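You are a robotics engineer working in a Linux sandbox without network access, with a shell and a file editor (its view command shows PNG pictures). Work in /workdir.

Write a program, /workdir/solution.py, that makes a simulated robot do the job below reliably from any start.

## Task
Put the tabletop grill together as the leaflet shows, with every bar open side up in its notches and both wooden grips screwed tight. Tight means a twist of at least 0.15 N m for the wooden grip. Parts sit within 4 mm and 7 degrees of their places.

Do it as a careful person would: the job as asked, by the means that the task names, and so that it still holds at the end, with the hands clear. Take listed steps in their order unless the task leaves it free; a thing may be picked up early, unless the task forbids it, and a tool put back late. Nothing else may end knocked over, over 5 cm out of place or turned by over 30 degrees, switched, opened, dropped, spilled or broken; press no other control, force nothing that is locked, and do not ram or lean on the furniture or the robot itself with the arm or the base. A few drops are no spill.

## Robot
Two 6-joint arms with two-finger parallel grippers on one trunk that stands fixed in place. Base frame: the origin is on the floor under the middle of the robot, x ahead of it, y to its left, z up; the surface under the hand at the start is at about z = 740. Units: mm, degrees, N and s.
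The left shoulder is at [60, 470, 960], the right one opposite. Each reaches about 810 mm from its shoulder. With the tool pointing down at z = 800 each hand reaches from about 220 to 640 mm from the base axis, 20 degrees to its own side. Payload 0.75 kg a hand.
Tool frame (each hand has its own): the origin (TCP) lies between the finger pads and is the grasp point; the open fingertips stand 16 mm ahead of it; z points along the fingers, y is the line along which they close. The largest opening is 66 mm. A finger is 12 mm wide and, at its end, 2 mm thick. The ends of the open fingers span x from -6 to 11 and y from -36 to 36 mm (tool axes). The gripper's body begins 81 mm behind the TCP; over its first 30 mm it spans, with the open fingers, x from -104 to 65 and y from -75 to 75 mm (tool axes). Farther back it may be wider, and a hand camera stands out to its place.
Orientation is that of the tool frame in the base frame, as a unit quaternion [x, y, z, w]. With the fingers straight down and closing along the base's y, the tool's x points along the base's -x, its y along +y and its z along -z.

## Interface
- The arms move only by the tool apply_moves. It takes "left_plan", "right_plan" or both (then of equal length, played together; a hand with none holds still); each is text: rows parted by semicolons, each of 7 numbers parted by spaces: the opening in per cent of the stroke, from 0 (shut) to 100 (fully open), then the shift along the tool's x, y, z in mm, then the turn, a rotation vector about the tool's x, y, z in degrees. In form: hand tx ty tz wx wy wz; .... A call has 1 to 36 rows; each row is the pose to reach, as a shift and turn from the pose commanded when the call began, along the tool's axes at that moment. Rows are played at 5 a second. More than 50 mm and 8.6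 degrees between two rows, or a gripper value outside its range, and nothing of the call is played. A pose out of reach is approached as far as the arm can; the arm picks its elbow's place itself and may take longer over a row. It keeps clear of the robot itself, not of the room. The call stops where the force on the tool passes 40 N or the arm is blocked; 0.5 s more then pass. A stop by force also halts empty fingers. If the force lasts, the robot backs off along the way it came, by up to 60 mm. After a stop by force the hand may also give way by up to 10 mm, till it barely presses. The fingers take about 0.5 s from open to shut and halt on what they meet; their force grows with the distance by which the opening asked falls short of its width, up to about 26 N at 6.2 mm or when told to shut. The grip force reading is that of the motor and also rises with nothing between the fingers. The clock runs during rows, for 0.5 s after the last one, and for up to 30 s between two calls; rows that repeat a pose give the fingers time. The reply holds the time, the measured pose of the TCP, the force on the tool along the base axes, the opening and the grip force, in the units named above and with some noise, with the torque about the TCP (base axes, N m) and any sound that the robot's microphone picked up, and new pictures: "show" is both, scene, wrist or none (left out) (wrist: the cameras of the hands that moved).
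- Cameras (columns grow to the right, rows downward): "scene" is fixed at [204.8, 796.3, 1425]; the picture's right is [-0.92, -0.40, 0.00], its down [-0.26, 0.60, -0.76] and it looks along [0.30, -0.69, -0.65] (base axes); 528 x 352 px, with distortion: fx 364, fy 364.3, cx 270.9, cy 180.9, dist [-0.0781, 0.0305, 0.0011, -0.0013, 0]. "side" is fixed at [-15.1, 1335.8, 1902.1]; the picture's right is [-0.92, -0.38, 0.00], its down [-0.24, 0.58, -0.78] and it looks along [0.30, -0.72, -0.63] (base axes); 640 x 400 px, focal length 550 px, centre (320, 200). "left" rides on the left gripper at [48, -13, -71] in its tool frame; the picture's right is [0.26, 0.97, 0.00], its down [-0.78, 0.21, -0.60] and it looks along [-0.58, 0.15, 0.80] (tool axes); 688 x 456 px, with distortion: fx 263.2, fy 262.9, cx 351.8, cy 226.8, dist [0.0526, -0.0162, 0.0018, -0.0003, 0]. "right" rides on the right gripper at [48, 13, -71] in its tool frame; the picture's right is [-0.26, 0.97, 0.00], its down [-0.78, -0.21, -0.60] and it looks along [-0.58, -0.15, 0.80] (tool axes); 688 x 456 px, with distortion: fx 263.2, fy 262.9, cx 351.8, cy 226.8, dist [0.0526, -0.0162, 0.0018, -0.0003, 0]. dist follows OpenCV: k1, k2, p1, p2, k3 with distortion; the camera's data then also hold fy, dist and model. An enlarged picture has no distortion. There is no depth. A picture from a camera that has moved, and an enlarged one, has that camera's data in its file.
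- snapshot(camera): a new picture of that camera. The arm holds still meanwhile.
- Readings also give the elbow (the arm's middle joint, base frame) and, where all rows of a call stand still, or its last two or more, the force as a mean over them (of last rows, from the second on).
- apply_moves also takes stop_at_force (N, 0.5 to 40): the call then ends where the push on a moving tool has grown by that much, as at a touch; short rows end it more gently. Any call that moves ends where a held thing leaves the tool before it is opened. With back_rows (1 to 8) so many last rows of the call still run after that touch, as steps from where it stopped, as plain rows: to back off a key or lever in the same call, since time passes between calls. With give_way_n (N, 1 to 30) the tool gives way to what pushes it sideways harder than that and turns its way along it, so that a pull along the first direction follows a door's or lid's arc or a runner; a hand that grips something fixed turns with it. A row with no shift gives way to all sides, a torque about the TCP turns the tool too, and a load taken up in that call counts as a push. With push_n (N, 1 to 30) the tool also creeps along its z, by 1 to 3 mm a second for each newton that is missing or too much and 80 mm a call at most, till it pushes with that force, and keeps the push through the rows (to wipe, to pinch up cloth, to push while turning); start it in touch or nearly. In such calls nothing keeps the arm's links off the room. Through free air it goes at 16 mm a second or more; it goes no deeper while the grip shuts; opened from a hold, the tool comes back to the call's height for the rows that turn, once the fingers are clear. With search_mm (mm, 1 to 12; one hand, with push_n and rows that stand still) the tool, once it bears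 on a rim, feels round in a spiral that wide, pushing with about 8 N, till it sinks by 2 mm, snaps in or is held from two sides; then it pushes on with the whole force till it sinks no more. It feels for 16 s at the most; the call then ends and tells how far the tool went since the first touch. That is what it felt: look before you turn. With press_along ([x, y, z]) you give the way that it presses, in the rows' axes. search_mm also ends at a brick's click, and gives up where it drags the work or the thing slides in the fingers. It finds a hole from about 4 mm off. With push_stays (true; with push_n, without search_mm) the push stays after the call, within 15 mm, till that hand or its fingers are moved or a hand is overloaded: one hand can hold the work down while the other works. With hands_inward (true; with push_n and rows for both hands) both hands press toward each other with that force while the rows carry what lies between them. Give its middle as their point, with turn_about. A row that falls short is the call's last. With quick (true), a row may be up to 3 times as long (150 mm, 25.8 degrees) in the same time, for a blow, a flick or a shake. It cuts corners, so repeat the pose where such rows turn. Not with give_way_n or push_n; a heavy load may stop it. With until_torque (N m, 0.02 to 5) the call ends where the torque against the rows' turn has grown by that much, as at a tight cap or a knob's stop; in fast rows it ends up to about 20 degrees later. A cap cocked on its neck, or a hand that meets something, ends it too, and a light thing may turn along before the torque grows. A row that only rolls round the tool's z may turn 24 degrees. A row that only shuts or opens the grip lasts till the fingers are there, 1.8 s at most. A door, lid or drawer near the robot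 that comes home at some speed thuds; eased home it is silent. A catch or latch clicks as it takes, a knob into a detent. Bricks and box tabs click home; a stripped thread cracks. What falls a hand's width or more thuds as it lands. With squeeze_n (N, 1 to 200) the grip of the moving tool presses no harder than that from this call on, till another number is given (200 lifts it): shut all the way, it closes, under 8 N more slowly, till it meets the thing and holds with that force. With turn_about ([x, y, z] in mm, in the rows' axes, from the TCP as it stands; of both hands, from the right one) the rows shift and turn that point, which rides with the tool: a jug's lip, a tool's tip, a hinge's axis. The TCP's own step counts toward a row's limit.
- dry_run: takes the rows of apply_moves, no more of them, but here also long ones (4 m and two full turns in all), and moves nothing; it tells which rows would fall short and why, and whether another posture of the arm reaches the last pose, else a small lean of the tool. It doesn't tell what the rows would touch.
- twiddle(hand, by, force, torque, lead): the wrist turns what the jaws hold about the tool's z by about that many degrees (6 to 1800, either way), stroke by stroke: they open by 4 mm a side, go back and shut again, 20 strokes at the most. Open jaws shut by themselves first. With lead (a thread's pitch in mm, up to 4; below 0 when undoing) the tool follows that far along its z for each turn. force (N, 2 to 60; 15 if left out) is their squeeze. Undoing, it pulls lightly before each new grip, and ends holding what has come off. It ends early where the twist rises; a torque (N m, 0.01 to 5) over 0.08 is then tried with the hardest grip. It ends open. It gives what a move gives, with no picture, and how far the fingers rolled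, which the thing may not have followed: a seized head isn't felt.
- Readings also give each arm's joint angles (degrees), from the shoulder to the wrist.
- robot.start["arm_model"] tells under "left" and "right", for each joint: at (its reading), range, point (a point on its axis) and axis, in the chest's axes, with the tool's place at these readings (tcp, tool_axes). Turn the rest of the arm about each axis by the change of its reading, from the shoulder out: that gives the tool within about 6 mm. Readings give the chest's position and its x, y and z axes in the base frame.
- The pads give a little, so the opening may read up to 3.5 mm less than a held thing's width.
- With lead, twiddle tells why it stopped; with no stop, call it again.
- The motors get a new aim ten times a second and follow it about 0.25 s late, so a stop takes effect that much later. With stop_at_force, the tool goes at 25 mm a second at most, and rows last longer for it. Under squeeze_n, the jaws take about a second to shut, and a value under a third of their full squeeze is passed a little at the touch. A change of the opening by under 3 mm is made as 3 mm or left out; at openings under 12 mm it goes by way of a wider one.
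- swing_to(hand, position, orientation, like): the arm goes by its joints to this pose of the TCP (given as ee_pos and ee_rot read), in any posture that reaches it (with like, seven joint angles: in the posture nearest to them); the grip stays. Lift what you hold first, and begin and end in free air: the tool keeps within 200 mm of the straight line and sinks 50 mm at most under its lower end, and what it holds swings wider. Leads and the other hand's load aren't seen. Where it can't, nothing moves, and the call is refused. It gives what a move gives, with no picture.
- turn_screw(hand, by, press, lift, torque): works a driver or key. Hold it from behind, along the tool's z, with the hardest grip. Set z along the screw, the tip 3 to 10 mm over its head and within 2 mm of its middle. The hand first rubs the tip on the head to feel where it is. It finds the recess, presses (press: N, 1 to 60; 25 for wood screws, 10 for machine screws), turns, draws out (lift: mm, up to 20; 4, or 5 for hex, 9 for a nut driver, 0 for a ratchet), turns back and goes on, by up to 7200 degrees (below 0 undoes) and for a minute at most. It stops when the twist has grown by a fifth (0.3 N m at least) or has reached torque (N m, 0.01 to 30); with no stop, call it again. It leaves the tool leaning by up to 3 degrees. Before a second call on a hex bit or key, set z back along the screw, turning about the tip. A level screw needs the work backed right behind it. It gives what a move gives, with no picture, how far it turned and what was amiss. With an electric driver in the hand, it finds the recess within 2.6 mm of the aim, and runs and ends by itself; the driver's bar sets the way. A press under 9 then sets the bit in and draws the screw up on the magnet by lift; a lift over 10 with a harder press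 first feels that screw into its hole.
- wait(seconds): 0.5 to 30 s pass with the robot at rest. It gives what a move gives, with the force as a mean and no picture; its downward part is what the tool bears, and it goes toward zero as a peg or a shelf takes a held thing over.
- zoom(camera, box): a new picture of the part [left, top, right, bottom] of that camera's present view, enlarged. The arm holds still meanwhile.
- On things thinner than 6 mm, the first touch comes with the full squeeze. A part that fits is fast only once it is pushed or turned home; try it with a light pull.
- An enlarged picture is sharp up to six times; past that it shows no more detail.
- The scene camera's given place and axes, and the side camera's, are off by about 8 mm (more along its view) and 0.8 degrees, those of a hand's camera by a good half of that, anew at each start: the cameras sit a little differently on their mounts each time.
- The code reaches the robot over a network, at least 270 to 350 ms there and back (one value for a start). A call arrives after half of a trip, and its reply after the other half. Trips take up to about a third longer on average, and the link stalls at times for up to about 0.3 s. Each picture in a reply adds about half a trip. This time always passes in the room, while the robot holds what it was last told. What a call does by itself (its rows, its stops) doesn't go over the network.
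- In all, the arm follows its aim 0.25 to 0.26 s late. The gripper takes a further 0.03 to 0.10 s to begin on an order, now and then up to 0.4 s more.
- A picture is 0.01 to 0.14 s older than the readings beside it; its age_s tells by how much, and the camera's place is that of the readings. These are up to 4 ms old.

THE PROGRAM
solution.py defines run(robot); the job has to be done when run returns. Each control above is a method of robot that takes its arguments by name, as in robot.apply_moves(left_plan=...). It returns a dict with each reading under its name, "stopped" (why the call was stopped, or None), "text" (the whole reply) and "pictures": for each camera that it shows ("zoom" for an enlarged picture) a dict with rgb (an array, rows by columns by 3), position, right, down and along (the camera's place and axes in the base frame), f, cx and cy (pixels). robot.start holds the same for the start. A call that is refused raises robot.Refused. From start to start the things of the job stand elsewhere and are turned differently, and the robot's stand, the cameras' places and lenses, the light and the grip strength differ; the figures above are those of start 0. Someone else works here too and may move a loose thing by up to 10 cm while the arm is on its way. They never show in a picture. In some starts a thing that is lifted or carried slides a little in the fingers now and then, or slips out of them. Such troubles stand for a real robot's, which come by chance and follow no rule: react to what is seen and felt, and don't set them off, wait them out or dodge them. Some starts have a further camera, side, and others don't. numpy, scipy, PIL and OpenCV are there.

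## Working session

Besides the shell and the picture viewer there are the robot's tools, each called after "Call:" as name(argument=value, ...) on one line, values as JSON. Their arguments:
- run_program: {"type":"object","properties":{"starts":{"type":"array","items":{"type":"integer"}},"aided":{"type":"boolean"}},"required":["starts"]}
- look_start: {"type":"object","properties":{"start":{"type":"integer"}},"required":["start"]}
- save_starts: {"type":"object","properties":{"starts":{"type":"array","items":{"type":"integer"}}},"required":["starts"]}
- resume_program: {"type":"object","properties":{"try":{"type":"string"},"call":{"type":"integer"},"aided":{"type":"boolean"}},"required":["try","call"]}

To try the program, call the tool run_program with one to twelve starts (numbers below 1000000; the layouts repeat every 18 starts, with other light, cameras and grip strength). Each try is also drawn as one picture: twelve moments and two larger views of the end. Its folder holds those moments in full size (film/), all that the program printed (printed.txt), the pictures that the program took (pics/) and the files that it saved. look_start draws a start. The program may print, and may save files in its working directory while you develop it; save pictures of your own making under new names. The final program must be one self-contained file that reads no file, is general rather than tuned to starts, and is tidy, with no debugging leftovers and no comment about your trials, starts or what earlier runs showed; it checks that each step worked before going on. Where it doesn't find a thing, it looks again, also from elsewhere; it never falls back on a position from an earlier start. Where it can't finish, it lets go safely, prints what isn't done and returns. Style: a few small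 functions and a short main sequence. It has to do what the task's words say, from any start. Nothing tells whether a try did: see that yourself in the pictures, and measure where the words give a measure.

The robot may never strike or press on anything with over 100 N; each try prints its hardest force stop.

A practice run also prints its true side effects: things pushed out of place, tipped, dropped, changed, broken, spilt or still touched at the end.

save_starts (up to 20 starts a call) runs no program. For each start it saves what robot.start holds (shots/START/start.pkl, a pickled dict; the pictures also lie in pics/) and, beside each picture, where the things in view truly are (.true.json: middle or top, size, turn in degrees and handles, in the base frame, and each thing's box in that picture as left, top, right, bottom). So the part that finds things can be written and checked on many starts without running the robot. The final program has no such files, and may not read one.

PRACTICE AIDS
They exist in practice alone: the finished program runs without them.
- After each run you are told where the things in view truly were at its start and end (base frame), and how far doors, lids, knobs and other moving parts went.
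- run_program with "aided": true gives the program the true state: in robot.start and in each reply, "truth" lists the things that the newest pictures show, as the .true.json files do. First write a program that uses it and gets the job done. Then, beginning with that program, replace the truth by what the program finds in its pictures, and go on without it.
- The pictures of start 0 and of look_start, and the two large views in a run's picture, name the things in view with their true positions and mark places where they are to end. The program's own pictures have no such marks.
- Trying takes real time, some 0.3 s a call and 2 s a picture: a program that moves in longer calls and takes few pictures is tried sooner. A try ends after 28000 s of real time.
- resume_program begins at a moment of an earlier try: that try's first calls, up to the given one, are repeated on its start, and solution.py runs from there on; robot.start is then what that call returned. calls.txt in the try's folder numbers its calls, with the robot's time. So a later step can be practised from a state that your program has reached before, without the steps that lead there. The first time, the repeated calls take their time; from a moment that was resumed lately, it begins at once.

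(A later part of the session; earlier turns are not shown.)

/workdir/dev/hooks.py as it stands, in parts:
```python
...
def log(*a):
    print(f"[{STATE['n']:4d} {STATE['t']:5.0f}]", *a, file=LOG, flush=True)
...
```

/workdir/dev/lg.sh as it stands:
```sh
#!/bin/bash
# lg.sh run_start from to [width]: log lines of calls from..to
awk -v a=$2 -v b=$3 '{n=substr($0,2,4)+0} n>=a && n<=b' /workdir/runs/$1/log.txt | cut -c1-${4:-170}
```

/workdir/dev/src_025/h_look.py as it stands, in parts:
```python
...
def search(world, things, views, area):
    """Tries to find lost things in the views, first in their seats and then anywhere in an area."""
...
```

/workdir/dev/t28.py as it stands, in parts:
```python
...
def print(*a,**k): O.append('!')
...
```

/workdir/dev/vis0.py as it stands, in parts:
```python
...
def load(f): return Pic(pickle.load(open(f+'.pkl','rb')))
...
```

```bash
cd /workdir && dev/lg.sh 025_start73 204 214 200; echo; dev/lg.sh 025_start87 272 292 200; echo; dev/lg.sh 025_start72 155 166 200; cat src/b_shapes.py | sed -n 95,166p
```

```text
[ 204   469]   text apply_moves ['stops so far: 1, the hardest at 40 N']
[ 204   469]     move right 2 err [0.81 0.06 0.84] 0.32 dq [-0.01  0.01 -0.22 -0.02  0.18  0.32] F [3.3, 1.2, 4.5] w 65.9
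[ 205   471]   text wait ['stops so far: 1, the hardest at 40 N']
[ 206   471]   see 206 right f275 firebox0:29/0.99/0.2 board1:62/0.97/0.3 gutter5!:265/0.53/4.2 bearer6:50/0.95/0.1 bearer7:103/0.96/0.1 grip15:95/0.95/0.2
[ 207   473]   text wait ['stops so far: 1, the hardest at 40 N']
[ 208   473]   see 208 right f410 board1:60/1.00/0.2 gutter5!:267/0.52/4.1 bearer6:48/0.98/0.1 bearer7:104/0.96/0.1 grip15:95/0.98/0.3
[ 208   473]   see 208 right f410 board1:66/1.00/0.2 bearer6:48/0.98/0.1 bearer7:104/0.96/0.0 grip15:95/0.98/0.2
[ 208   473]   hunt gutter5 1 c=[ 435.1 -383.8  755.4] yaw=2.0 tilt=1.3
[ 208   473] relocated gutter5 c=[ 435.1 -383.8  755.4] yaw=2.0 tilt=1.3
[ 209   476]   text apply_moves ['stops so far: 1, the hardest at 40 N']
[ 209   476]     move right 6 err [0.55 0.7  1.78] 0.46 dq [-0.09 -0.28  0.04  0.5  -0.01 -0.28] F [-0.9, 0.6, 8.6] w 26.3
[ 210   478]   text apply_moves ['stops so far: 1, the hardest at 40 N']
[ 210   478]     nudge right moved [-1.47 -1.68 -3.75] err [-0.94 -1.05 -1.97] max 1.5 elbow 112 F [-2.1, -1.3, 2.5]
[ 211   479]   text apply_moves ['stops so far: 1, the hardest at 40 N']
[ 211   479]     nudge right moved [-1.11  0.64 -1.56] err [-2.15 -0.35 -3.53] max 2.2 elbow 112 F [-7.6, -1.3, 2.5]
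[ 212   480]   text apply_moves ['stops so far: 1, the hardest at 40 N']
[ 212   480]     nudge right moved [ 2.23 -0.43 -0.08] err [ 0.18 -0.42 -3.6 ] max 0.6 elbow 112 F [-4.7, 0.5, 2.7]
[ 213   481]   text apply_moves ['stops so far: 1, the hardest at 40 N']
[ 213   481]     nudge right moved [-0.72 -0.34  0.67] err [-0.74  0.13 -2.87] max 0.8 elbow 112 F [-3.8, -0.4, 1.7]
[ 214   482]   text apply_moves ['stops so far: 1, the hardest at 40 N']
[ 214   482]     nudge right moved [ 2.46  2.49 -0.75] err [2.18 1.51 0.53] max 2.7 elbow 112 F [-0.6, -0.1, 2.2]

[ 273   617]   see 273 right f275 firebox0:29/1.00/1.0 board1:93/0.98/0.5 gutter5:269/0.98/0.5 bearer6:53/1.00/0.2 bearer7:117/0.91/0.3
[ 274   620]     move right 6 err [-0.23  1.37 -0.14] 0.27 dq [ 0.26  0.03 -0.02 -0.21 -0.04  0.63] F [1.7, 1.8, 9.2] w 26.4
[ 275   621]     nudge right moved [ 0.23 -0.92  0.01] err [-0.01  0.49 -0.14] max 0.6 elbow 106 F [-10.0, -2.4, 5.9]
[ 276   622]     nudge right moved [ 0.5  -0.3  -0.11] err [0.5  0.17 3.97] max 0.6 elbow 106 F [-10.3, -1.8, 12.2]
[ 277   623]     nudge right moved [ 3.01  0.15 -0.6 ] err [3.73 0.35 7.07] max 3.8 elbow 106 F [-9.8, -2.3, 23.5]
[ 278   624]     nudge right moved [ 1.38  0.3  -0.11] err [5.14 0.6  9.6 ] max 5.2 elbow 105 F [-19.1, -4.8, 31.1]
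[ 279   626] STOPPED apply_moves stopped in row 1 (right hand): the force on the tool passed its limit at 44 N (the readings are from after the stop); the commanded pose is now the measured one
[ 279   626]   text apply_moves ['stops so far: 1, the hardest at 44 N', 'stopped in row 1 (right hand): the force on the tool passed its limit at 44 N (the readings are from after the stop); the comm
[ 279   626] TROUBLE stopped in row 1 (right hand): the force on the tool passed its limit at 44 N (the readings are from after the stop); the commanded pose is now the measured one
[ 280   628]   text apply_moves ['stops so far: 1, the hardest at 44 N']
[ 281   630]   text apply_moves ['stops so far: 1, the hardest at 44 N']
[ 281   630]     move right 5 err [-0.3  -0.46 -2.44] 0.22 dq [-0.    0.15  0.35 -0.14 -0.68  0.04] F [1.8, 0.3, -7.2] w 18.9
[ 282   632]   text apply_moves ['stops so far: 1, the hardest at 44 N']
[ 282   632]     move right 4 err [-1.09 -0.5  -1.08] 0.16 dq [ 0.02 -0.15  0.49 -0.11 -0.47  0.08] F [-0.3, -0.9, -7.4] w 66.0
[ 282   632] route gutter5 1.8 right [  0.   8.   0.   0. -10.  -7.] goal
[ 282   632] pick gutter5 c=[ 448.8 -337.2  756.8] yaw=-177.3 tilt=0.1
[ 283   634]   text swing_to ['stops so far: 1, the hardest at 44 N']
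[ 284   636]   text apply_moves ['stops so far: 1, the hardest at 44 N']
[ 284   636]     move right 2 err [0.8  0.56 0.04] 0.19 dq [ 0.03  0.08 -0.16  0.04 -0.03 -0.14] F [-11.1, -2.0, 0.4] w 66.0
[ 285   637]   text wait ['stops so far: 1, the hardest at 44 N']
[ 286   637]   see 286 right f275 firebox0:29/0.97/0.4 board1:90/0.97/0.1 gutter5:275/0.81/5.2 bearer6:55/0.99/0.2 bearer7:112/0.93/0.2
[ 287   640]   text apply_moves ['stops so far: 1, the hardest at 44 N']
[ 287   640]     move right 6 err [ 0.25  0.1  -1.22] 0.59 dq [-0.09  0.15  0.01  0.25 -0.22  0.31] F [-2.8, -0.3, 2.6] w 30.3
[ 288   642]   text apply_moves ['stops so far: 1, the hardest at 44 N']
[ 288   642]     nudge right moved [-0.62 -0.19 -3.64] err [ 0.42 -0.11  0.7 ] max 0.7 elbow 97 F [2.5, -1.1, 4.3]
[ 289   643]   text apply_moves ['stops so far: 1, the hardest at 44 N']
[ 289   643]     nudge right moved [-1.69 -0.19 -6.13] err [-0.67 -0.25 -0.56] max 0.8 elbow 98 F [2.3, 0.8, 3.7]
[ 290   644]   text apply_moves ['stops so far: 1, the hardest at 44 N']
[ 290   644]     nudge right moved [-0.67  0.89 -3.29] err [-0.81  0.77 -0.39] max 1.2 elbow 98 F [1.7, 2.0, 3.0]
[ 291   645]   text apply_moves ['stops so far: 1, the hardest at 44 N']
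[ 291   645] picked w 0.9 [ 0.   -0.06  0.   -0.91  0.   -1.43]
[ 291   645] lower gutter5
[ 292   651]   text apply_moves ['stops so far: 1, the hardest at 44 N']

[ 155   336]     nudge right moved [ 1.47 -0.07 -6.97] err [-0.24  0.23  0.53] max 0.4 elbow 68 F [1.5, 3.9, 3.4]
[ 156   337]     nudge right moved [ 0.52 -0.72 -7.26] err [-0.56  0.2  -0.15] max 0.7 elbow 69 F [1.8, 2.9, 4.3]
[ 157   338]     nudge right moved [ 0.99 -1.48 -5.64] err [-0.07 -1.03 -1.06] max 1.1 elbow 69 F [-0.1, -0.8, 2.8]
[ 159   344]     move right 14 err [ -3.49  -5.01 -10.09] 1.97 dq [-0.23  0.32  1.31  0.6  -0.29  1.1 ] F [-16.0, -21.5, 0.0] w 3.5
[ 160   345]     nudge right moved [7.86 1.22 6.04] err [ 4.38 -4.16 -4.03] max 6.1 elbow 52 F [-14.7, -22.4, -4.6]
[ 161   346]     nudge right moved [-0.15 -1.   -5.54] err [ 4.17 -5.09 -9.58] max 6.6 elbow 53 F [25.2, 24.0, -5.4]
[ 162   347] STOPPED apply_moves stopped in row 1 (right hand): the force on the tool passed its limit at 40 N (the readings are from after the stop); the commanded pose is now the measured one
[ 162   347]   text apply_moves ['stops so far: 1, the hardest at 40 N', 'stopped in row 1 (right hand): the force on the tool passed its limit at 40 N (the readings are from after the stop); the comm
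[ 162   347] TROUBLE stopped in row 1 (right hand): the force on the tool passed its limit at 40 N (the readings are from after the stop); the commanded pose is now the measured one
[ 163   348]   text apply_moves ['stops so far: 1, the hardest at 40 N']
[ 164   350]   text apply_moves ['stops so far: 1, the hardest at 40 N']
[ 164   350]     move right 6 err [-0.09 -0.13 -3.28] 0.82 dq [-0.05  0.57 -0.47  0.16  0.34 -0.74] F [-2.3, -2.9, -7.0] w 18.3
[ 165   352]   text apply_moves ['stops so far: 1, the hardest at 40 N']
[ 165   352]     move right 4 err [-2.1   0.19 -4.63] 0.96 dq [ 0.1   0.04  0.79  0.23 -0.56 -0.7 ] F [-1.9, -2.7, -6.1] w 65.9
[ 166   354]   text swing_to ['stops so far: 1, the hardest at 40 N']


def tray(x, y, floor, top, wall):
    return ([block((-x, x), (-y, y), floor)] + mirrored([block((-x, x), (y - wall, y), (floor[1], top))], 1)
            + mirrored([block((x - wall, x), (wall - y, y - wall), (floor[1], top))], 0))


def firebox_shape():
    """Origin: on the table under the middle of the board, which stands on feet. The ring is toward -y."""
    end = tray(122, 72, (46, 50), 95, 3)[:3] + mirrored([block((-40, 40), (39, 42), (50, 57))], 1)
    half = [block((119, 122), (-69, 69), (50, 80)), block((86.5, 89.5), (-20, 20), (50, 57)),
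            prism([(-47.4, 80), (47.4, 80), (47.4, 92), (44.4, 95), (-44.4, 95), (-47.4, 92)], (119, 122), 0),
            block((90, 109.3), (-102.8, -72), (75.3, 78.3)), block((90, 109.3), (-102.8, -100), (78.3, 85)),
            block((90, 109.3), (-75, -72), (78.3, 85)), block((106.5, 109.3), (-100, -75), (78.3, 85))]
    half += mirrored([prism([(52.6, 80), (69, 80), (69, 95), (55.6, 95), (52.6, 92)], (119, 122), 0),
                      block((105, 119), (55, 69), (17, 46))], 1)
    box = [s + (0, 17.5, 0) for s in end + mirrored(half, 0)]
    board = [block((-1, 1), (-1, 1), (0, 5)), block((-190, 190), (-102.5, 102.5), (5, 17)), lathe(0, -78.5, [(20.8, 17), (20.8, 26)])]
    studs = mirrored([lathe(168, 0, [(3, 17), (3, 29.5)], 12)], 0)
    return Shape(board + box + studs, [circle(0, -78.5, 26, 17.7)])


def bearer_shape():
    teeth = [prism([(x, 28), (x + 30, 28), (x + 21, 37), (x + 9, 37)], (-2, 2), 1) for x in range(-90, 90, 30)]
    ends = mirrored([prism([(90, 28), (130, 28), (130, 37), (99, 37)], (-2, 2), 1)], 0)
    return Shape([block((-117.5, 117.5), (-2, 2), (0, 8.3)), block((-130, 130), (-2, 2), (8.3, 28))] + teeth + ends)


def bar_shape():
    flank, wall = [(0, 0), (8, 8), (6.7, 8.5), (0, 1.8)], [(8, 8), (8, 17.5), (6.7, 17.5), (6.7, 8.5)]
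    lugs = mirrored([prism([(38.3, 1), (47, 1), (47, -1), (44, -4.3), (38.3, -4.3)], (-1.2, 1.2), 1)], 0)
    return Shape(mirrored([prism(flank, (-88, 88), 0), prism(wall, (-88, 88), 0)], 1) + lugs, spacing=3)


def board_shape():
    holders = [block((68, 92), (y + 2.9 * s, y + 8.6 * s), (8, 19.5)) for y in (56, 94) for s in (1, -1)]
    pegs = [lathe(125, y, [(2.3, 8), (2.3, 16)], 12) for y in (-35, -85)]
    return Shape([block((-160, 160), (-112.5, 112.5), (0, 8))] + mirrored(holders, 0) + pegs, outlined=1)


def rack_shape():
    teeth = [prism([(y, 14.5), (y + 30, 14.5), (y + 22.5, 22), (y + 7.5, 22)], (56, 64), 0) for y in range(-90, 90, 30)]
    teeth += mirrored([prism([(90, 14.5), (106, 14.5), (106, 22), (97.5, 22)], (56, 64), 0)], 1)
    rails = mirrored([block((56, 64), (-106, 106), (8, 14.5))] + teeth, 0)
    return Shape([block((-105, 105), (-112.5, 112.5), (0, 8))] + rails, outlined=1)


def gripper_solids(width):
    sections = [(16, -1, 9, 0, 2), (-36, -21, 19, 5, 25), (-50, -27, 32, 7, 30), (-81, -27, 24, 7, 30)]
    finger = np.concatenate([block((x0, x1), (width / 2 + y0, width / 2 + y1), [z]) for z, x0, x1, y0, y1 in sections])
    return mirrored([finger], 1) + [
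        block((-27, 24), (-75, 75), (-111, -81)), block((-32, 32), (-35, 35), (-215, -111)),
        prism([(-104, -95), (-62, -113), (-72, -136), (-114, -118)], (-23, 23), 1),
        prism([(40, -76), (60, -62), (72, -80), (52, -94)], (-27, 27), 1)]


def finger_shape():
    """The clear edges of the open fingers, which show how the hand camera sits on its mount."""
    ends = [((7.3, 33.2, 15.8), (0.7, 33, 15.7)), ((-1.5, 33.2, 13.6), (-25.7, 40.1, -47.7)),
            ((1, 35.5, -4.7), (-15.8, 40.2, -50.1)), ((3, 35.7, -5.7), (9.1, 39.3, -39.1)),
            ((9.2, 35.6, 14.3), (17.2, 54.8, -28.4))]
    return Shape(gripper_solids(66)[3:4], mirrored([np.linspace(a, b, 2) for a, b in ends], 1), 1.5)


FIREBOX, BEARER, BAR, BOARD, RACK = firebox_shape(), bearer_shape(), bar_shape(), board_shape(), rack_shape()
PAN = Shape(tray(85, 37.5, (0, 2), 19.5, 2) + [block((-18.5, 18.5), (-2.8, 2.8), (2, 37.5))], spacing=3)
GUTTER = Shape(tray(105, 11, (0, 1.6), 16.5, 1.6), [circle(0, 0, 1.6, 3.7, 40)], 3)
CUP = Shape([lathe(0, 0, [(14.5, 0), (16.3, 0.8), (17, 2.5), (17, 34)])], [circle(0, 0, 34, 14.3)], 2)
GRIP = Shape([lathe(0, 0, [(11, 0), (11, 12)]),
              lathe(0, 0, [(11, 12), (13, 13.8), (13.8, 16.5), (13.8, 45), (13.1, 47.5), (11.3, 49.3), (8.8, 50)])], spacing=2)
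```

```bash
cd /workdir && for r in runs/025_start*; do echo $r; awk '/\] pick /{name=$5; if($4=="pick")name=$5; else name=$4; n=0} /move/{last=$NF} /nudge/{ if(name!=""){printf "%s:%s ", name, last; name=""} }' $r/log.txt; echo; done; dev/lg.sh 025_start73 185 192 200
```

```text
runs/025_start72
grip15:2.2] grip15:-1.4] grip16:2.5] pan3:-3.8] pan3:0.1] cup4:4.6] cup4:2.7] gutter5:2.2] gutter5:2.8] gutter5:1.5] gutter5:2.6] gutter5:2.4] bearer7:1.8] bearer6:3.0] bearer6:2.2] bearer6:-2.3] bar10:-6.1] bar10:-1.7] bar10:0.8] bar10:3.5] bar10:3.6] bar10:0.9] bar10:0.4] bar10:0.3] bar10:2.1] 
runs/025_start73
grip16:3.0] pan3:-1.3] pan3:5.6] cup4:3.8] gutter5:16.5] gutter5:2.5] gutter5:4.2] bearer7:3.3] bearer6:4.5] bar8:1.9] bar8:0.2] bar9:2.8] bar9:-2.4] bar12:2.0] bar12:-5.4] bar13:1.0] bar11:4.0] bar10:2.1] bar14:4.5] bar14:3.1] bar10:3.7] grip16:3.8] grip15:4.2] grip15:2.6] 
runs/025_start75
grip15:1.0] grip15:2.3] pan3:2.8] cup4:0.8] gutter5:1.7] bar14:0.8] bar14:3.2] bar14:3.2] bar14:2.2] bar14:-1.0] bar14:1.0] bar14:0.3] bar14:-1.8] bar14:3.8] bar14:1.8] bar14:2.4] bar14:-0.4] 
runs/025_start77
grip15:4.0] cup4:3.9] pan3:3.7] cup4:3.0] gutter5:4.0] bearer7:3.7] bearer6:3.1] bearer7:2.7] bar10:1.5] bar14:1.7] bar12:2.5] bar13:3.3] bar9:2.0] bar11:3.9] bar8:3.7] bar10:3.0] grip15:2.8] grip15:3.0] grip16:3.3] 
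runs/025_start81
grip16:3.2] grip15:4.3] grip16:2.7] grip16:5.0] pan3:2.2] cup4:3.1] gutter5:3.4] bearer6:1.9] bearer7:1.1] bar13:3.7] bar13:2.0] bar9:2.9] bar12:4.8] bar10:3.2] bar11:2.7] bar11:2.0] bar8:0.6] bar10:-4.7] bar14:5.0] grip15:2.4] grip16:2.3] 
runs/025_start82
grip15:2.8] grip15:-0.4] grip16:2.6] grip16:3.1] pan3:4.7] cup4:3.3] gutter5:2.3] bearer7:3.7] bearer6:3.0] bearer6:0.5] bearer6:-2.6] bearer7:2.8] bar12:1.5] bar14:2.9] bar10:2.1] bar12:2.9] bar10:2.7] bar9:3.4] bar8:1.8] bar11:3.4] bar13:3.4] grip16:3.7] grip15:3.7] 
runs/025_start85
grip15:4.6] grip16:3.3] grip16:3.0] pan3:5.6] cup4:1.4] cup4:1.3] gutter5:2.2] bearer6:3.2] bearer7:2.9] bearer7:4.9] bar10:4.1] bar10:0.2] bar13:1.9] bar13:3.5] bar8:1.4] bar8:0.1] bar9:3.9] bar9:1.4] bar11:2.6] bar14:-3.9] bar12:1.4] grip15:3.8] grip16:-4.6] 
runs/025_start87
grip15:0.5] grip16:2.6] pan3:4.6] pan3:4.3] cup4:3.8] gutter5:5.9] gutter5:4.3] bearer6:4.0] bearer7:4.6] bar14:2.5] bar12:1.9] bar10:3.1] bar9:3.5] bar8:4.1] bar13:2.2] bar12:3.4] bar11:3.6] bar14:2.7] grip15:-6.1] grip16:2.8] 
[ 186   436]     move right 14 err [-1.68  0.37 -1.59] 0.59 dq [0.04 0.03 0.24 0.13 0.31 0.1 ] F [6.7, 1.8, 3.1] w 65.9
[ 187   440]     move left 10 err [-1.21  0.31 -2.05] 0.36 dq [ 0.12 -0.7   1.57 -0.35 -0.86 -0.29] F [-17.5, 12.1, -5.8] w 65.9
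[ 189   441]   see 189 left f464 firebox0:749/0.83/1.6 board1:145/0.80/0.5 rack2:51/0.96/0.2 pan3:415/0.95/0.1 cup4:94/0.96/0.2 gutter5:104/0.87/0.4 bearer6:148/0.92/0.1 bearer7:110/0.55/0.0 bar9:43/0
[ 190   446]     move right 7 err [ 3.11 -0.55  0.39] 0.59 dq [-0.04  0.28 -0.66 -0.41  0.   -0.1 ] F [-12.0, -3.9, -3.6] w 65.9
[ 192   447]   see 192 right f442 firebox0:825/0.81/0.9 board1:26/1.00/0.1 pan3:399/0.93/0.2 cup4:88/0.93/0.1 bearer6:33/0.94/0.1 bar9:266/0.75/0.1 bar12:162/0.99/0.4 bar13:196/0.96/0.1 grip16:97/0.92
[ 192   447] route gutter5 1.2 right [  0.  -0.   0.   0. -10.  -6.] goal
[ 192   447] pick gutter5 c=[ 435.7 -379.4  756.4] yaw=3.0 tilt=0.1
```

```bash
cd /workdir && cat > dev/t57.py <<'E'
import re,glob,sys
for f in sorted(glob.glob('runs/02[35]_start*/log.txt')):
    out=[];name=None
    for l in open(f):
        m=re.search(r'\] pick (\w+?)\d+ ',l)
        if m: name=m[1]
        if ' move ' in l: w=l.split()[-1]
        if 'nudge' in l and name: out.append(f'{name}:{w}'); name=None
    print(f[5:16],' '.join(out))
E
python3 dev/t57.py; sed -n 195,200p runs/025_start73/calls.txt
```

```text
023_start54 grip:37.9 grip:37.9 grip:37.9 cup:46.0 cup:46.0 pan:30.3 cup:45.9 gutter:10.7 bearer:18.0 bearer:17.6 bar:34.0 bar:23.8 bar:23.7 bar:24.1 bar:24.1 bar:23.8 bar:23.7 grip:37.6 grip:37.9
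023_start57 grip:37.6 pan:22.0 cup:46.0 gutter:14.0 bearer:14.0 bearer:17.8 bar:23.6 bar:24.4 bar:24.4 bar:24.4 bar:24.4 bar:24.2 bar:24.4 grip:38.0 grip:37.8 grip:38.0 grip:62.0 grip:38.0 grip:38.0
023_start60 grip:38.1 pan:22.0 cup:45.6 gutter:26.7 gutter:10.8 bearer:17.7 bearer:18.0 bearer:17.7 bar:24.5 bar:24.2 bar:24.2 bar:24.2 bar:24.2 bar:23.9 bar:23.6 bar:24.2 bar:23.9 bar:24.5 bar:24.2 grip:37.8 grip:38.1
023_start63 grip:37.9 pan:21.8 cup:46.0 gutter:10.9 bearer:17.7 bearer:18.1 bar:23.6 bar:23.6 bar:24.3 bar:23.8 bar:10.8 bar:23.6 bar:24.0 bar:23.6 bar:11.2 grip:37.9 grip:37.9
023_start64 grip:38.1 grip:38.1 grip:38.1 pan:22.0 cup:45.6 gutter:30.1 bearer:13.9 bearer:18.0 bar:23.6 bar:24.2 bar:23.9 bar:23.9 bar:23.6 bar:23.9 bar:23.9 grip:37.5 grip:38.1 grip:38.1
023_start68 grip:38.1 cup:45.9 pan:30.5 cup:45.9 gutter:11.5 gutter:33.9 bearer:17.9 bearer:17.6 bar:24.1 bar:23.8 bar:24.1 bar:23.8 bar:23.8 bar:24.1 bar:24.1 bar:23.8 bar:23.8 bar:24.1 bar:24.1 bar:24.1 grip:38.1 grip:38.1
023_start69 grip:38.0 grip:38.0 pan:21.9 cup:45.6 gutter:14.2 bearer:18.1 bearer:17.9 bar:24.1 bar:23.6 bar:23.6 bar:23.8 bar:23.9 bar:24.1 bar:24.3 bar:24.1 bar:24.1 grip:38.0 grip:38.0
023_start71 grip:38.0 grip:37.7 grip:38.0 grip:38.0 cup:45.5 pan:26.8 cup:46.0 gutter:10.9 bearer:13.8 bearer:13.8 bar:26.3 bar:24.2 bar:24.2 bar:24.2 bar:24.2 bar:24.4 bar:24.2 grip:38.0 grip:38.0
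025_start72 grip:38.0 grip:38.0 grip:38.0 pan:21.7 pan:21.6 cup:46.0 cup:46.3 gutter:12.0 gutter:16.3 gutter:15.5 gutter:15.9 gutter:17.7 bearer:14.2 bearer:17.6 bearer:18.4 bearer:17.7 bar:23.8 bar:23.8 bar:23.6 bar:23.8 bar:24.0 bar:23.6 bar:23.6 bar:24.4 bar:24.5
025_start73 grip:38.2 pan:22.0 pan:21.6 cup:46.1 gutter:26.3 gutter:26.3 gutter:11.5 bearer:18.4 bearer:18.0 bar:24.5 bar:23.8 bar:24.1 bar:24.5 bar:24.1 bar:24.5 bar:11.2 bar:23.8 bar:23.4 bar:24.5 bar:23.8 bar:11.2 grip:37.4 grip:37.8 grip:38.2
025_start75 grip:38.0 grip:38.0 pan:21.6 cup:46.0 gutter:30.7 bar:24.2 bar:23.9 bar:23.9 bar:23.9 bar:24.2 bar:23.7 bar:23.9 bar:24.4 bar:24.2 bar:23.9 bar:9.1 bar:23.9
025_start77 grip:38.1 cup:45.9 pan:34.4 cup:45.5 gutter:10.4 bearer:14.1 bearer:14.1 bearer:18.1 bar:25.9 bar:24.4 bar:24.4 bar:23.7 bar:24.4 bar:24.1 bar:23.7 bar:24.4 grip:38.1 grip:38.1 grip:37.7
025_start81 grip:38.1 grip:38.1 grip:62.1 grip:38.1 pan:22.2 cup:46.1 gutter:16.2 bearer:17.9 bearer:18.4 bar:24.5 bar:23.8 bar:10.9 bar:11.0 bar:24.5 bar:24.5 bar:24.3 bar:24.3 bar:24.3 bar:10.9 grip:37.8 grip:37.9
025_start82 grip:38.0 grip:37.8 grip:38.0 grip:38.0 pan:22.0 cup:46.1 gutter:25.9 bearer:18.0 bearer:17.8 bearer:18.0 bearer:18.4 bearer:18.4 bar:24.1 bar:23.9 bar:24.1 bar:24.3 bar:24.3 bar:24.3 bar:24.5 bar:23.9 bar:24.3 grip:38.0 grip:38.0
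025_start85 grip:38.0 grip:38.0 grip:38.0 pan:21.6 cup:46.0 cup:46.0 gutter:30.6 bearer:17.9 bearer:18.0 bearer:17.9 bar:24.2 bar:24.4 bar:24.0 bar:24.0 bar:23.8 bar:24.2 bar:24.0 bar:23.9 bar:24.0 bar:23.9 bar:23.6 grip:38.0 grip:38.0
025_start87 grip:38.1 grip:38.1 pan:21.9 pan:21.9 cup:45.6 gutter:26.4 gutter:30.3 bearer:18.0 bearer:17.7 bar:24.6 bar:24.3 bar:23.7 bar:24.3 bar:24.0 bar:24.3 bar:24.3 bar:23.7 bar:10.5 grip:38.4 grip:38.1
195 453.7 s snapshot
196 456.6 s apply_moves
197 457.7 s apply_moves
198 458.8 s apply_moves
199 460.1 s apply_moves
200 461.6 s apply_moves
```

```bash
cd /workdir && cat dev/common.py dev/t28.py dev/sub.py dev/mk.sh; grep -n "grip1[56]" runs/025_start75/log.txt | grep -v " see " | cut -c1-200 | head -20
```

```text
import pickle,glob,json,sys,time,os
def load_src(names): exec(compile(''.join(open(glob.glob(f'/workdir/src/{n}_*.py')[0]).read() for n in names),'src','exec'),globals())
def dsurvey(s):
    f=glob.glob(f'/workdir/runs/*_start{s}/survey.pkl')[0]; L=pickle.load(open(f,'rb'))
    for e in L: e[1]['rgb']=cv2.imdecode(e[1]['rgb'],1)
    return L
def truths(s):
    seen={}
    for f in glob.glob(f'/workdir/shots/{s%18}/pics/*.true.json'):
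        for t in json.load(open(f))['things']: seen[(t['name'],tuple(t['centre']))]=t
    return [seen[k] for k in sorted(seen)]
def campose(p):
    T=shift(*p['position']); T[:3,:3]=Rotation.from_matrix(np.column_stack([p['right'],p['down'],p['along']])).as_matrix(); return T
def overlay(pic,items,gain=1.5,text=''):
    im=np.ascontiguousarray((255*(pic.rgb/255.)**(1/gain)).astype(np.uint8))
    for k,(sh,M,scr) in enumerate(items):
        for u in pic.project(carry(M,sh.points[visible(pic,sh,M,scr)])): cv2.circle(im,tuple(np.round(u*16).astype(int)),12,[(0,255,0),(0,255,255),(255,0,255)][k%3],-1,cv2.LINE_AA,4)
    cv2.putText(im,text,(4,im.shape[0]-8),0,.6,(255,255,0),2)
    return im
def montage(ims,cols=2,sc=1,path='/workdir/pics/m.png'):
    ims=[cv2.resize(i,None,fx=sc,fy=sc,interpolation=cv2.INTER_AREA if sc<1 else cv2.INTER_CUBIC) for i in ims]
    H=max(i.shape[0] for i in ims);W=max(i.shape[1] for i in ims); m=np.zeros((H*((len(ims)+cols-1)//cols),W*cols,3),np.uint8)
    for k,i in enumerate(ims): m[k//cols*H:,k%cols*W:][:i.shape[0],:i.shape[1]]=i
    cv2.imwrite(path,m[...,::-1])
STARTS=[0,1,2,3,4,5,6,7,8,9,10,13,14,15,16,17]
os.system('rm -f /workdir/pics/m.png')
# offline: the whole plan with ideal moves
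exec(open('t27.py').read().split("if __name__=='__main__':\n    ims")[0]); load_src('l')
O=[]; SPOTS=[]
def move_part(w,t,st):
    t.pose=st.board.pose@st.place; t.tight=st.final and t.kind is WOODEN_GRIP
    O.append(f"{st.cost:.0f}{st.arm.name[0]}"+('' if st.final else '*'))
    if not st.final: SPOTS.append(t.pose[:3,3])
import builtins
def print(*a,**k): O.append('!')
ims=[]
for s in map(int,sys.argv[2:]):
    w=trueworld(s); t0=time.time(); P,o=simdrag(w); O[:]=[f'drags {len(P)} short {shortfall(w,w.box.pose):.0f}']; SPOTS.clear()
    for kind in (WOODEN_GRIP,GREASE_CUP): O.append('|'); make_ready(w,kind)
    for kind in LEAFLET_ORDER:
        O.append('|'+kind.name.split()[-1]); install(w,kind)
    builtins.print(s,' '.join(O),missing(w,LEAFLET_ORDER),round(time.time()-t0),flush=True)
    im=top(s,[(w.box.pose,(255,0,0))]); ims.append(im)
    for p in SPOTS: cv2.circle(im,(int((620-p[1])*.42),int((860-p[0])*.42)),5,(200,0,200),2)
montage(ims,3,.75,f'/workdir/pics/{sys.argv[1]}.png')
def sub(p, *pairs):
    p='/workdir/'+(p if '/' in p else 'src/'+p); s=open(p).read()
    for a,b in pairs:
        assert s.count(a)==1,(p,a,s.count(a)); s=s.replace(a,b)
    open(p,'w').write(s)
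def redef(p, name, text):
    """replaces the top-level function name by text"""
    import re
    p='/workdir/src/'+p; s=open(p).read()
    m=re.search(r'^def '+name+r'\(.*?(?=^\S|\Z)',s,re.S|re.M); assert m,name
    open(p,'w').write(s[:m.start()]+(text.strip('\n')+'\n\n\n' if text else '')+s[m.end():])
#!/bin/bash
# mk.sh [extra files]: solution.py = sources + extras
cd /workdir; cat src/[a-z]_*.py "$@" > solution.py; python3 -c "
import ast;ast.parse(open('/workdir/solution.py').read())"; python3 -m pyflakes solution.py 2>/dev/null | head; wc -l solution.py
23:[  26    47]   hunt grip15 2 c=[ 665.6 -337.5  773.7] yaw=-1.9 tilt=0.1
24:[  26    47]   hunt grip16 1 lost
29:[  26    47] FIND grip16 (np.float64(542.3281831272292), np.float64(-248.0817616183759))
36:[  29    81]   hunt grip16 3 lost
62:[  48   136]   hunt grip16 3 c=[ 729.1 -275.2  753.5] yaw=81.9 tilt=89.9
63:[  48   136] VERIFY grip16 [ 723.95 -299.64  753.48] 0.0
68:[  54   160]   hunt grip16 11 c=[ 728.6 -275.1  754.2] yaw=85.5 tilt=89.9
100:[  66   194] FOUND grip15 c=[ 665.4 -337.   774.4] yaw=-1.9 tilt=0.1
101:[  66   194] FOUND grip16 c=[ 728.6 -274.9  754.5] yaw=93.9 tilt=89.9
224:[ 185   395] route grip15 21.7 right [  0. -25.   0.  -2.   0. -29.] relay [444.  53. 790.] 1.0
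225:[ 185   395] route grip16 inf left [  0.  -0.   0.   4.   0. -37.] goal
226:[ 185   395] pick grip15 c=[ 665.3 -336.9  774.4] yaw=-1.9 tilt=0.1
240:[ 199   416] lower grip15
244:[ 203   425]     held grip15 [ 0.07  0.94 -0.03 -0.95 -0.11  0.45] c=[444.5  52.9 817.2] yaw=48.4 tilt=2.6 sd [0.65 2.45 0.76 0.93 0.38 0.72]
247:[ 206   433]     held grip15 [ 0.11 -0.03 -0.05 -0.24 -0.02 -0.37] c=[443.1  52.  815. ] yaw=48.4 tilt=1.9 sd [0.59 1.87 0.76 0.83 0.33 0.45]
248:[ 206   433] insert grip15 c=[443.1  52.  815. ] yaw=48.4 tilt=1.9
255:[ 212   440] inserted 0.0 grip15 [-0.01 -0.34  0.48  1.07  1.05  0.01]
261:[ 219   448]   hunt grip15 2 c=[443.7  54.5 814.8] yaw=48.5 tilt=0.0
262:[ 219   448] relocated grip15 c=[443.7  54.5 814.8] yaw=48.5 tilt=0.0
263:[ 219   448] PUT grip15 c=[443.7  54.5 814.8] yaw=48.5 tilt=0.0
```

```bash
cd /workdir && sed -n 1,40p dev/t27.py; grep -n "FOUND\|edge" runs/025_start75/log.txt | cut -c1-150; python3 - <<'E'
import json,glob
for f in glob.glob('/workdir/shots/3/pics/*scene*.true.json'):
    for t in json.load(open(f))['things']: print({k:v for k,v in t.items() if k not in('box',)})
E
```

```text
# offline drag + routes from the true layouts
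exec(open('lay.py').read().split("if __name__=='__main__': montage")[0]); load_src('defghijk')
KN={k.name.split()[-1]:k for k in LEAFLET_ORDER}
EDGE={0:295,1:190,2:240,3:346,4:190,5:191,6:191,7:190,8:244,9:192,10:344,11:190,12:196,13:194,14:236,15:244,16:195,17:237}
def truepose(t):
    sh=KN[t['name'].split()[-1]].shape; R=turn('z',t['yaw']+(90 if sh is BAR else 0))
    if sh is GRIP and t['tilt']: R=R@turn('z',-90)@turn('y',t['tilt'])
    if sh is BAR and t['tilt']>30: R=R@turn('x',61)
    if sh is BAR: return shift(*t['centre'])@R@shift(z=-6.5)
    return shift(*t['centre'])@R@shift(*-sh.middle)
def trueworld(s):
    st=pickle.load(open(f'../shots/{s}/start.pkl','rb')); arms=[Arm(h,st) for h in('left','right')]
    for a in arms: a.q=HOME.copy()
    tr=[t for t in truths(s) if t['name'].split()[-1] in KN]; parts=[Thing(KN[t['name'].split()[-1]]) for t in tr]
    w=World(None,arms,[Thing(k) for k in(BOX,PARTS_BOARD,BAR_RACK)]+parts)
    for t,m,sh in zip(w.things,marks(s),(FIREBOX,BOARD,RACK)): t.pose=m[1]; t.kind=t.kind._replace(shape=sh)
    w.barriers=leaflet_room(w.box); c=np.concatenate([carry(b.pose,b.shape.corners)[:,:2] for b in w.things[:3]]); w.table=np.concatenate([c,c*(0,1)+(EDGE[s%18],0)])
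    for p,t in zip(parts,tr): p.pose=truepose(t); p.last=tuple(p.pose[:2,3])
    return w
def simdrag(w,c=130):
    global GYRATION
    P=[]; o=[]
    for _ in range(14):
        if shortfall(w,w.box.pose)==0: break
        spot,target=plan_drag(w)
        if spot is None: o.append('stuck'); break
        p=(w.box.pose@spot)[None,:3,3]; d=(target@spot)[None,:3,3]-p; T=w.box.pose[None]; g=GYRATION; GYRATION=c
        for k in range(7): T=trailed(T,p+k*d/7,d/7)
        GYRATION=g; w.box.pose=T[0]; P.append(T[0]); o.append(f"{remoteness(p).min():.0f}:{norm(d):.0f}/{drag_map(w)(T)[0][0]:.0f}")
    return P,o
if __name__=='__main__':
    ims=[]
    for s in map(int,sys.argv[2:]):
        w=trueworld(s); t0=time.time(); s0=shortfall(w,w.box.pose); P,o=simdrag(w,float(sys.argv[1]))
        print(s,"jut",round(w.table[:,0].min()-carry(w.box.pose,FOOTPRINT)[:,0].min()),round(s0),'->',round(shortfall(w,w.box.pose)),*o,round(time.time()-t0),flush=True)
        if P: ims.append(top(s,[(T,(170,200,255)) for T in P[:-1]]+[(P[-1],(255,0,0))]))
    montage(ims,4,.75)
85:[  66   194] FOUND firebox0 c=[619.1  85.5 787.5] yaw=-90.1 tilt=0.0
86:[  66   194] FOUND board1 c=[ 542.6 -248.   749.7] yaw=-1.8 tilt=0.0
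87:[  66   194] FOUND rack2 c=[517.3 423.3 751. ] yaw=173.6 tilt=0.0
88:[  66   194] FOUND pan3 c=[ 467.1 -353.9  767.5] yaw=139.2 tilt=0.1
89:[  66   194] FOUND cup4 c=[ 609.  -310.3  765.4] yaw=10.5 tilt=0.1
90:[  66   194] FOUND gutter5 c=[ 543.1 -234.   757.1] yaw=-1.8 tilt=0.3
91:[  66   194] FOUND bearer6 c=[ 544.4 -191.9  766.8] yaw=-1.8 tilt=0.1
92:[  66   194] FOUND bearer7 c=[ 545.6 -153.9  766.8] yaw=-1.8 tilt=0.2
93:[  66   194] FOUND bar8 c=[510.9 364.5 762.5] yaw=173.3 tilt=0.8
94:[  66   194] FOUND bar9 c=[507.6 334.7 762. ] yaw=173.4 tilt=1.2
95:[  66   194] FOUND bar10 c=[514.4 394.8 758.8] yaw=173.6 tilt=0.3
96:[  66   194] FOUND bar11 c=[517.4 423.7 761.7] yaw=173.6 tilt=0.9
97:[  66   194] FOUND bar12 c=[524.  482.9 761.4] yaw=173.5 tilt=1.3
98:[  66   194] FOUND bar13 c=[520.8 452.8 761.5] yaw=173.7 tilt=0.8
99:[  66   194] FOUND bar14 c=[499.9 546.2 754.6] yaw=159.5 tilt=5.5
100:[  66   194] FOUND grip15 c=[ 665.4 -337.   774.4] yaw=-1.9 tilt=0.1
101:[  66   194] FOUND grip16 c=[ 728.6 -274.9  754.5] yaw=93.9 tilt=89.9
104:[  66   194] edge 345.39327578106406
{'name': 'grill firebox', 'centre': [616.0, 85.0, 787.0], 'size': [380.0, 205.0, 95.0], 'yaw': -90.0, 'tilt': 0, 'foot_top_z': [740.0, 835.0]}
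{'name': 'grill bar', 'centre': [500.0, 546.0, 755.0], 'size': [16.0, 176.0, 21.0], 'yaw': 69.0, 'tilt': 6, 'foot_top_z': [736.0, 774.0]}
{'name': 'grill bar', 'centre': [523.0, 483.0, 761.0], 'size': [16.0, 176.0, 21.0], 'yaw': -97.0, 'tilt': 0, 'foot_top_z': [751.0, 772.0]}
{'name': 'grill bar', 'centre': [520.0, 453.0, 761.0], 'size': [16.0, 176.0, 21.0], 'yaw': -97.0, 'tilt': 0, 'foot_top_z': [751.0, 772.0]}
{'name': 'grill bar', 'centre': [516.0, 424.0, 761.0], 'size': [16.0, 176.0, 21.0], 'yaw': -97.0, 'tilt': 0, 'foot_top_z': [751.0, 772.0]}
{'name': 'grill bar', 'centre': [513.0, 394.0, 761.0], 'size': [16.0, 176.0, 21.0], 'yaw': -97.0, 'tilt': 0, 'foot_top_z': [751.0, 772.0]}
{'name': 'grill bar', 'centre': [509.0, 364.0, 761.0], 'size': [16.0, 176.0, 21.0], 'yaw': -97.0, 'tilt': 0, 'foot_top_z': [751.0, 772.0]}
{'name': 'grill bar', 'centre': [506.0, 334.0, 761.0], 'size': [16.0, 176.0, 21.0], 'yaw': -97.0, 'tilt': 0, 'foot_top_z': [751.0, 772.0]}
{'name': 'notched bearer', 'centre': [542.0, -154.0, 766.0], 'size': [260.0, 4.0, 37.0], 'yaw': -2.0, 'tilt': 0, 'foot_top_z': [748.0, 785.0]}
{'name': 'notched bearer', 'centre': [540.0, -192.0, 766.0], 'size': [260.0, 4.0, 37.0], 'yaw': -2.0, 'tilt': 0, 'foot_top_z': [748.0, 785.0]}
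{'name': 'grease gutter', 'centre': [539.0, -234.0, 756.0], 'size': [210.0, 22.0, 17.0], 'yaw': -2.0, 'tilt': 0, 'foot_top_z': [748.0, 765.0]}
{'name': 'coal pan', 'centre': [463.0, -353.0, 767.0], 'size': [170.0, 75.0, 38.0], 'yaw': 139.0, 'tilt': 0, 'foot_top_z': [748.0, 786.0]}
{'name': 'grease cup', 'centre': [604.0, -310.0, 765.0], 'size': [34.0, 34.0, 34.0], 'yaw': -92.0, 'tilt': 0, 'foot_top_z': [748.0, 782.0]}
{'name': 'wooden grip', 'centre': [724.0, -276.0, 754.0], 'size': [28.0, 28.0, 50.0], 'yaw': 169.0, 'tilt': 90, 'foot_top_z': [736.0, 772.0]}
{'name': 'wooden grip', 'centre': [661.0, -337.0, 773.0], 'size': [28.0, 28.0, 50.0], 'yaw': -92.0, 'tilt': 0, 'foot_top_z': [748.0, 798.0]}
{'name': 'grill bar board', 'centre': [516.0, 424.0, 751.0], 'size': [225.0, 210.0, 22.0], 'yaw': -97.0, 'tilt': 0, 'foot_top_z': [740.0, 762.0]}
```

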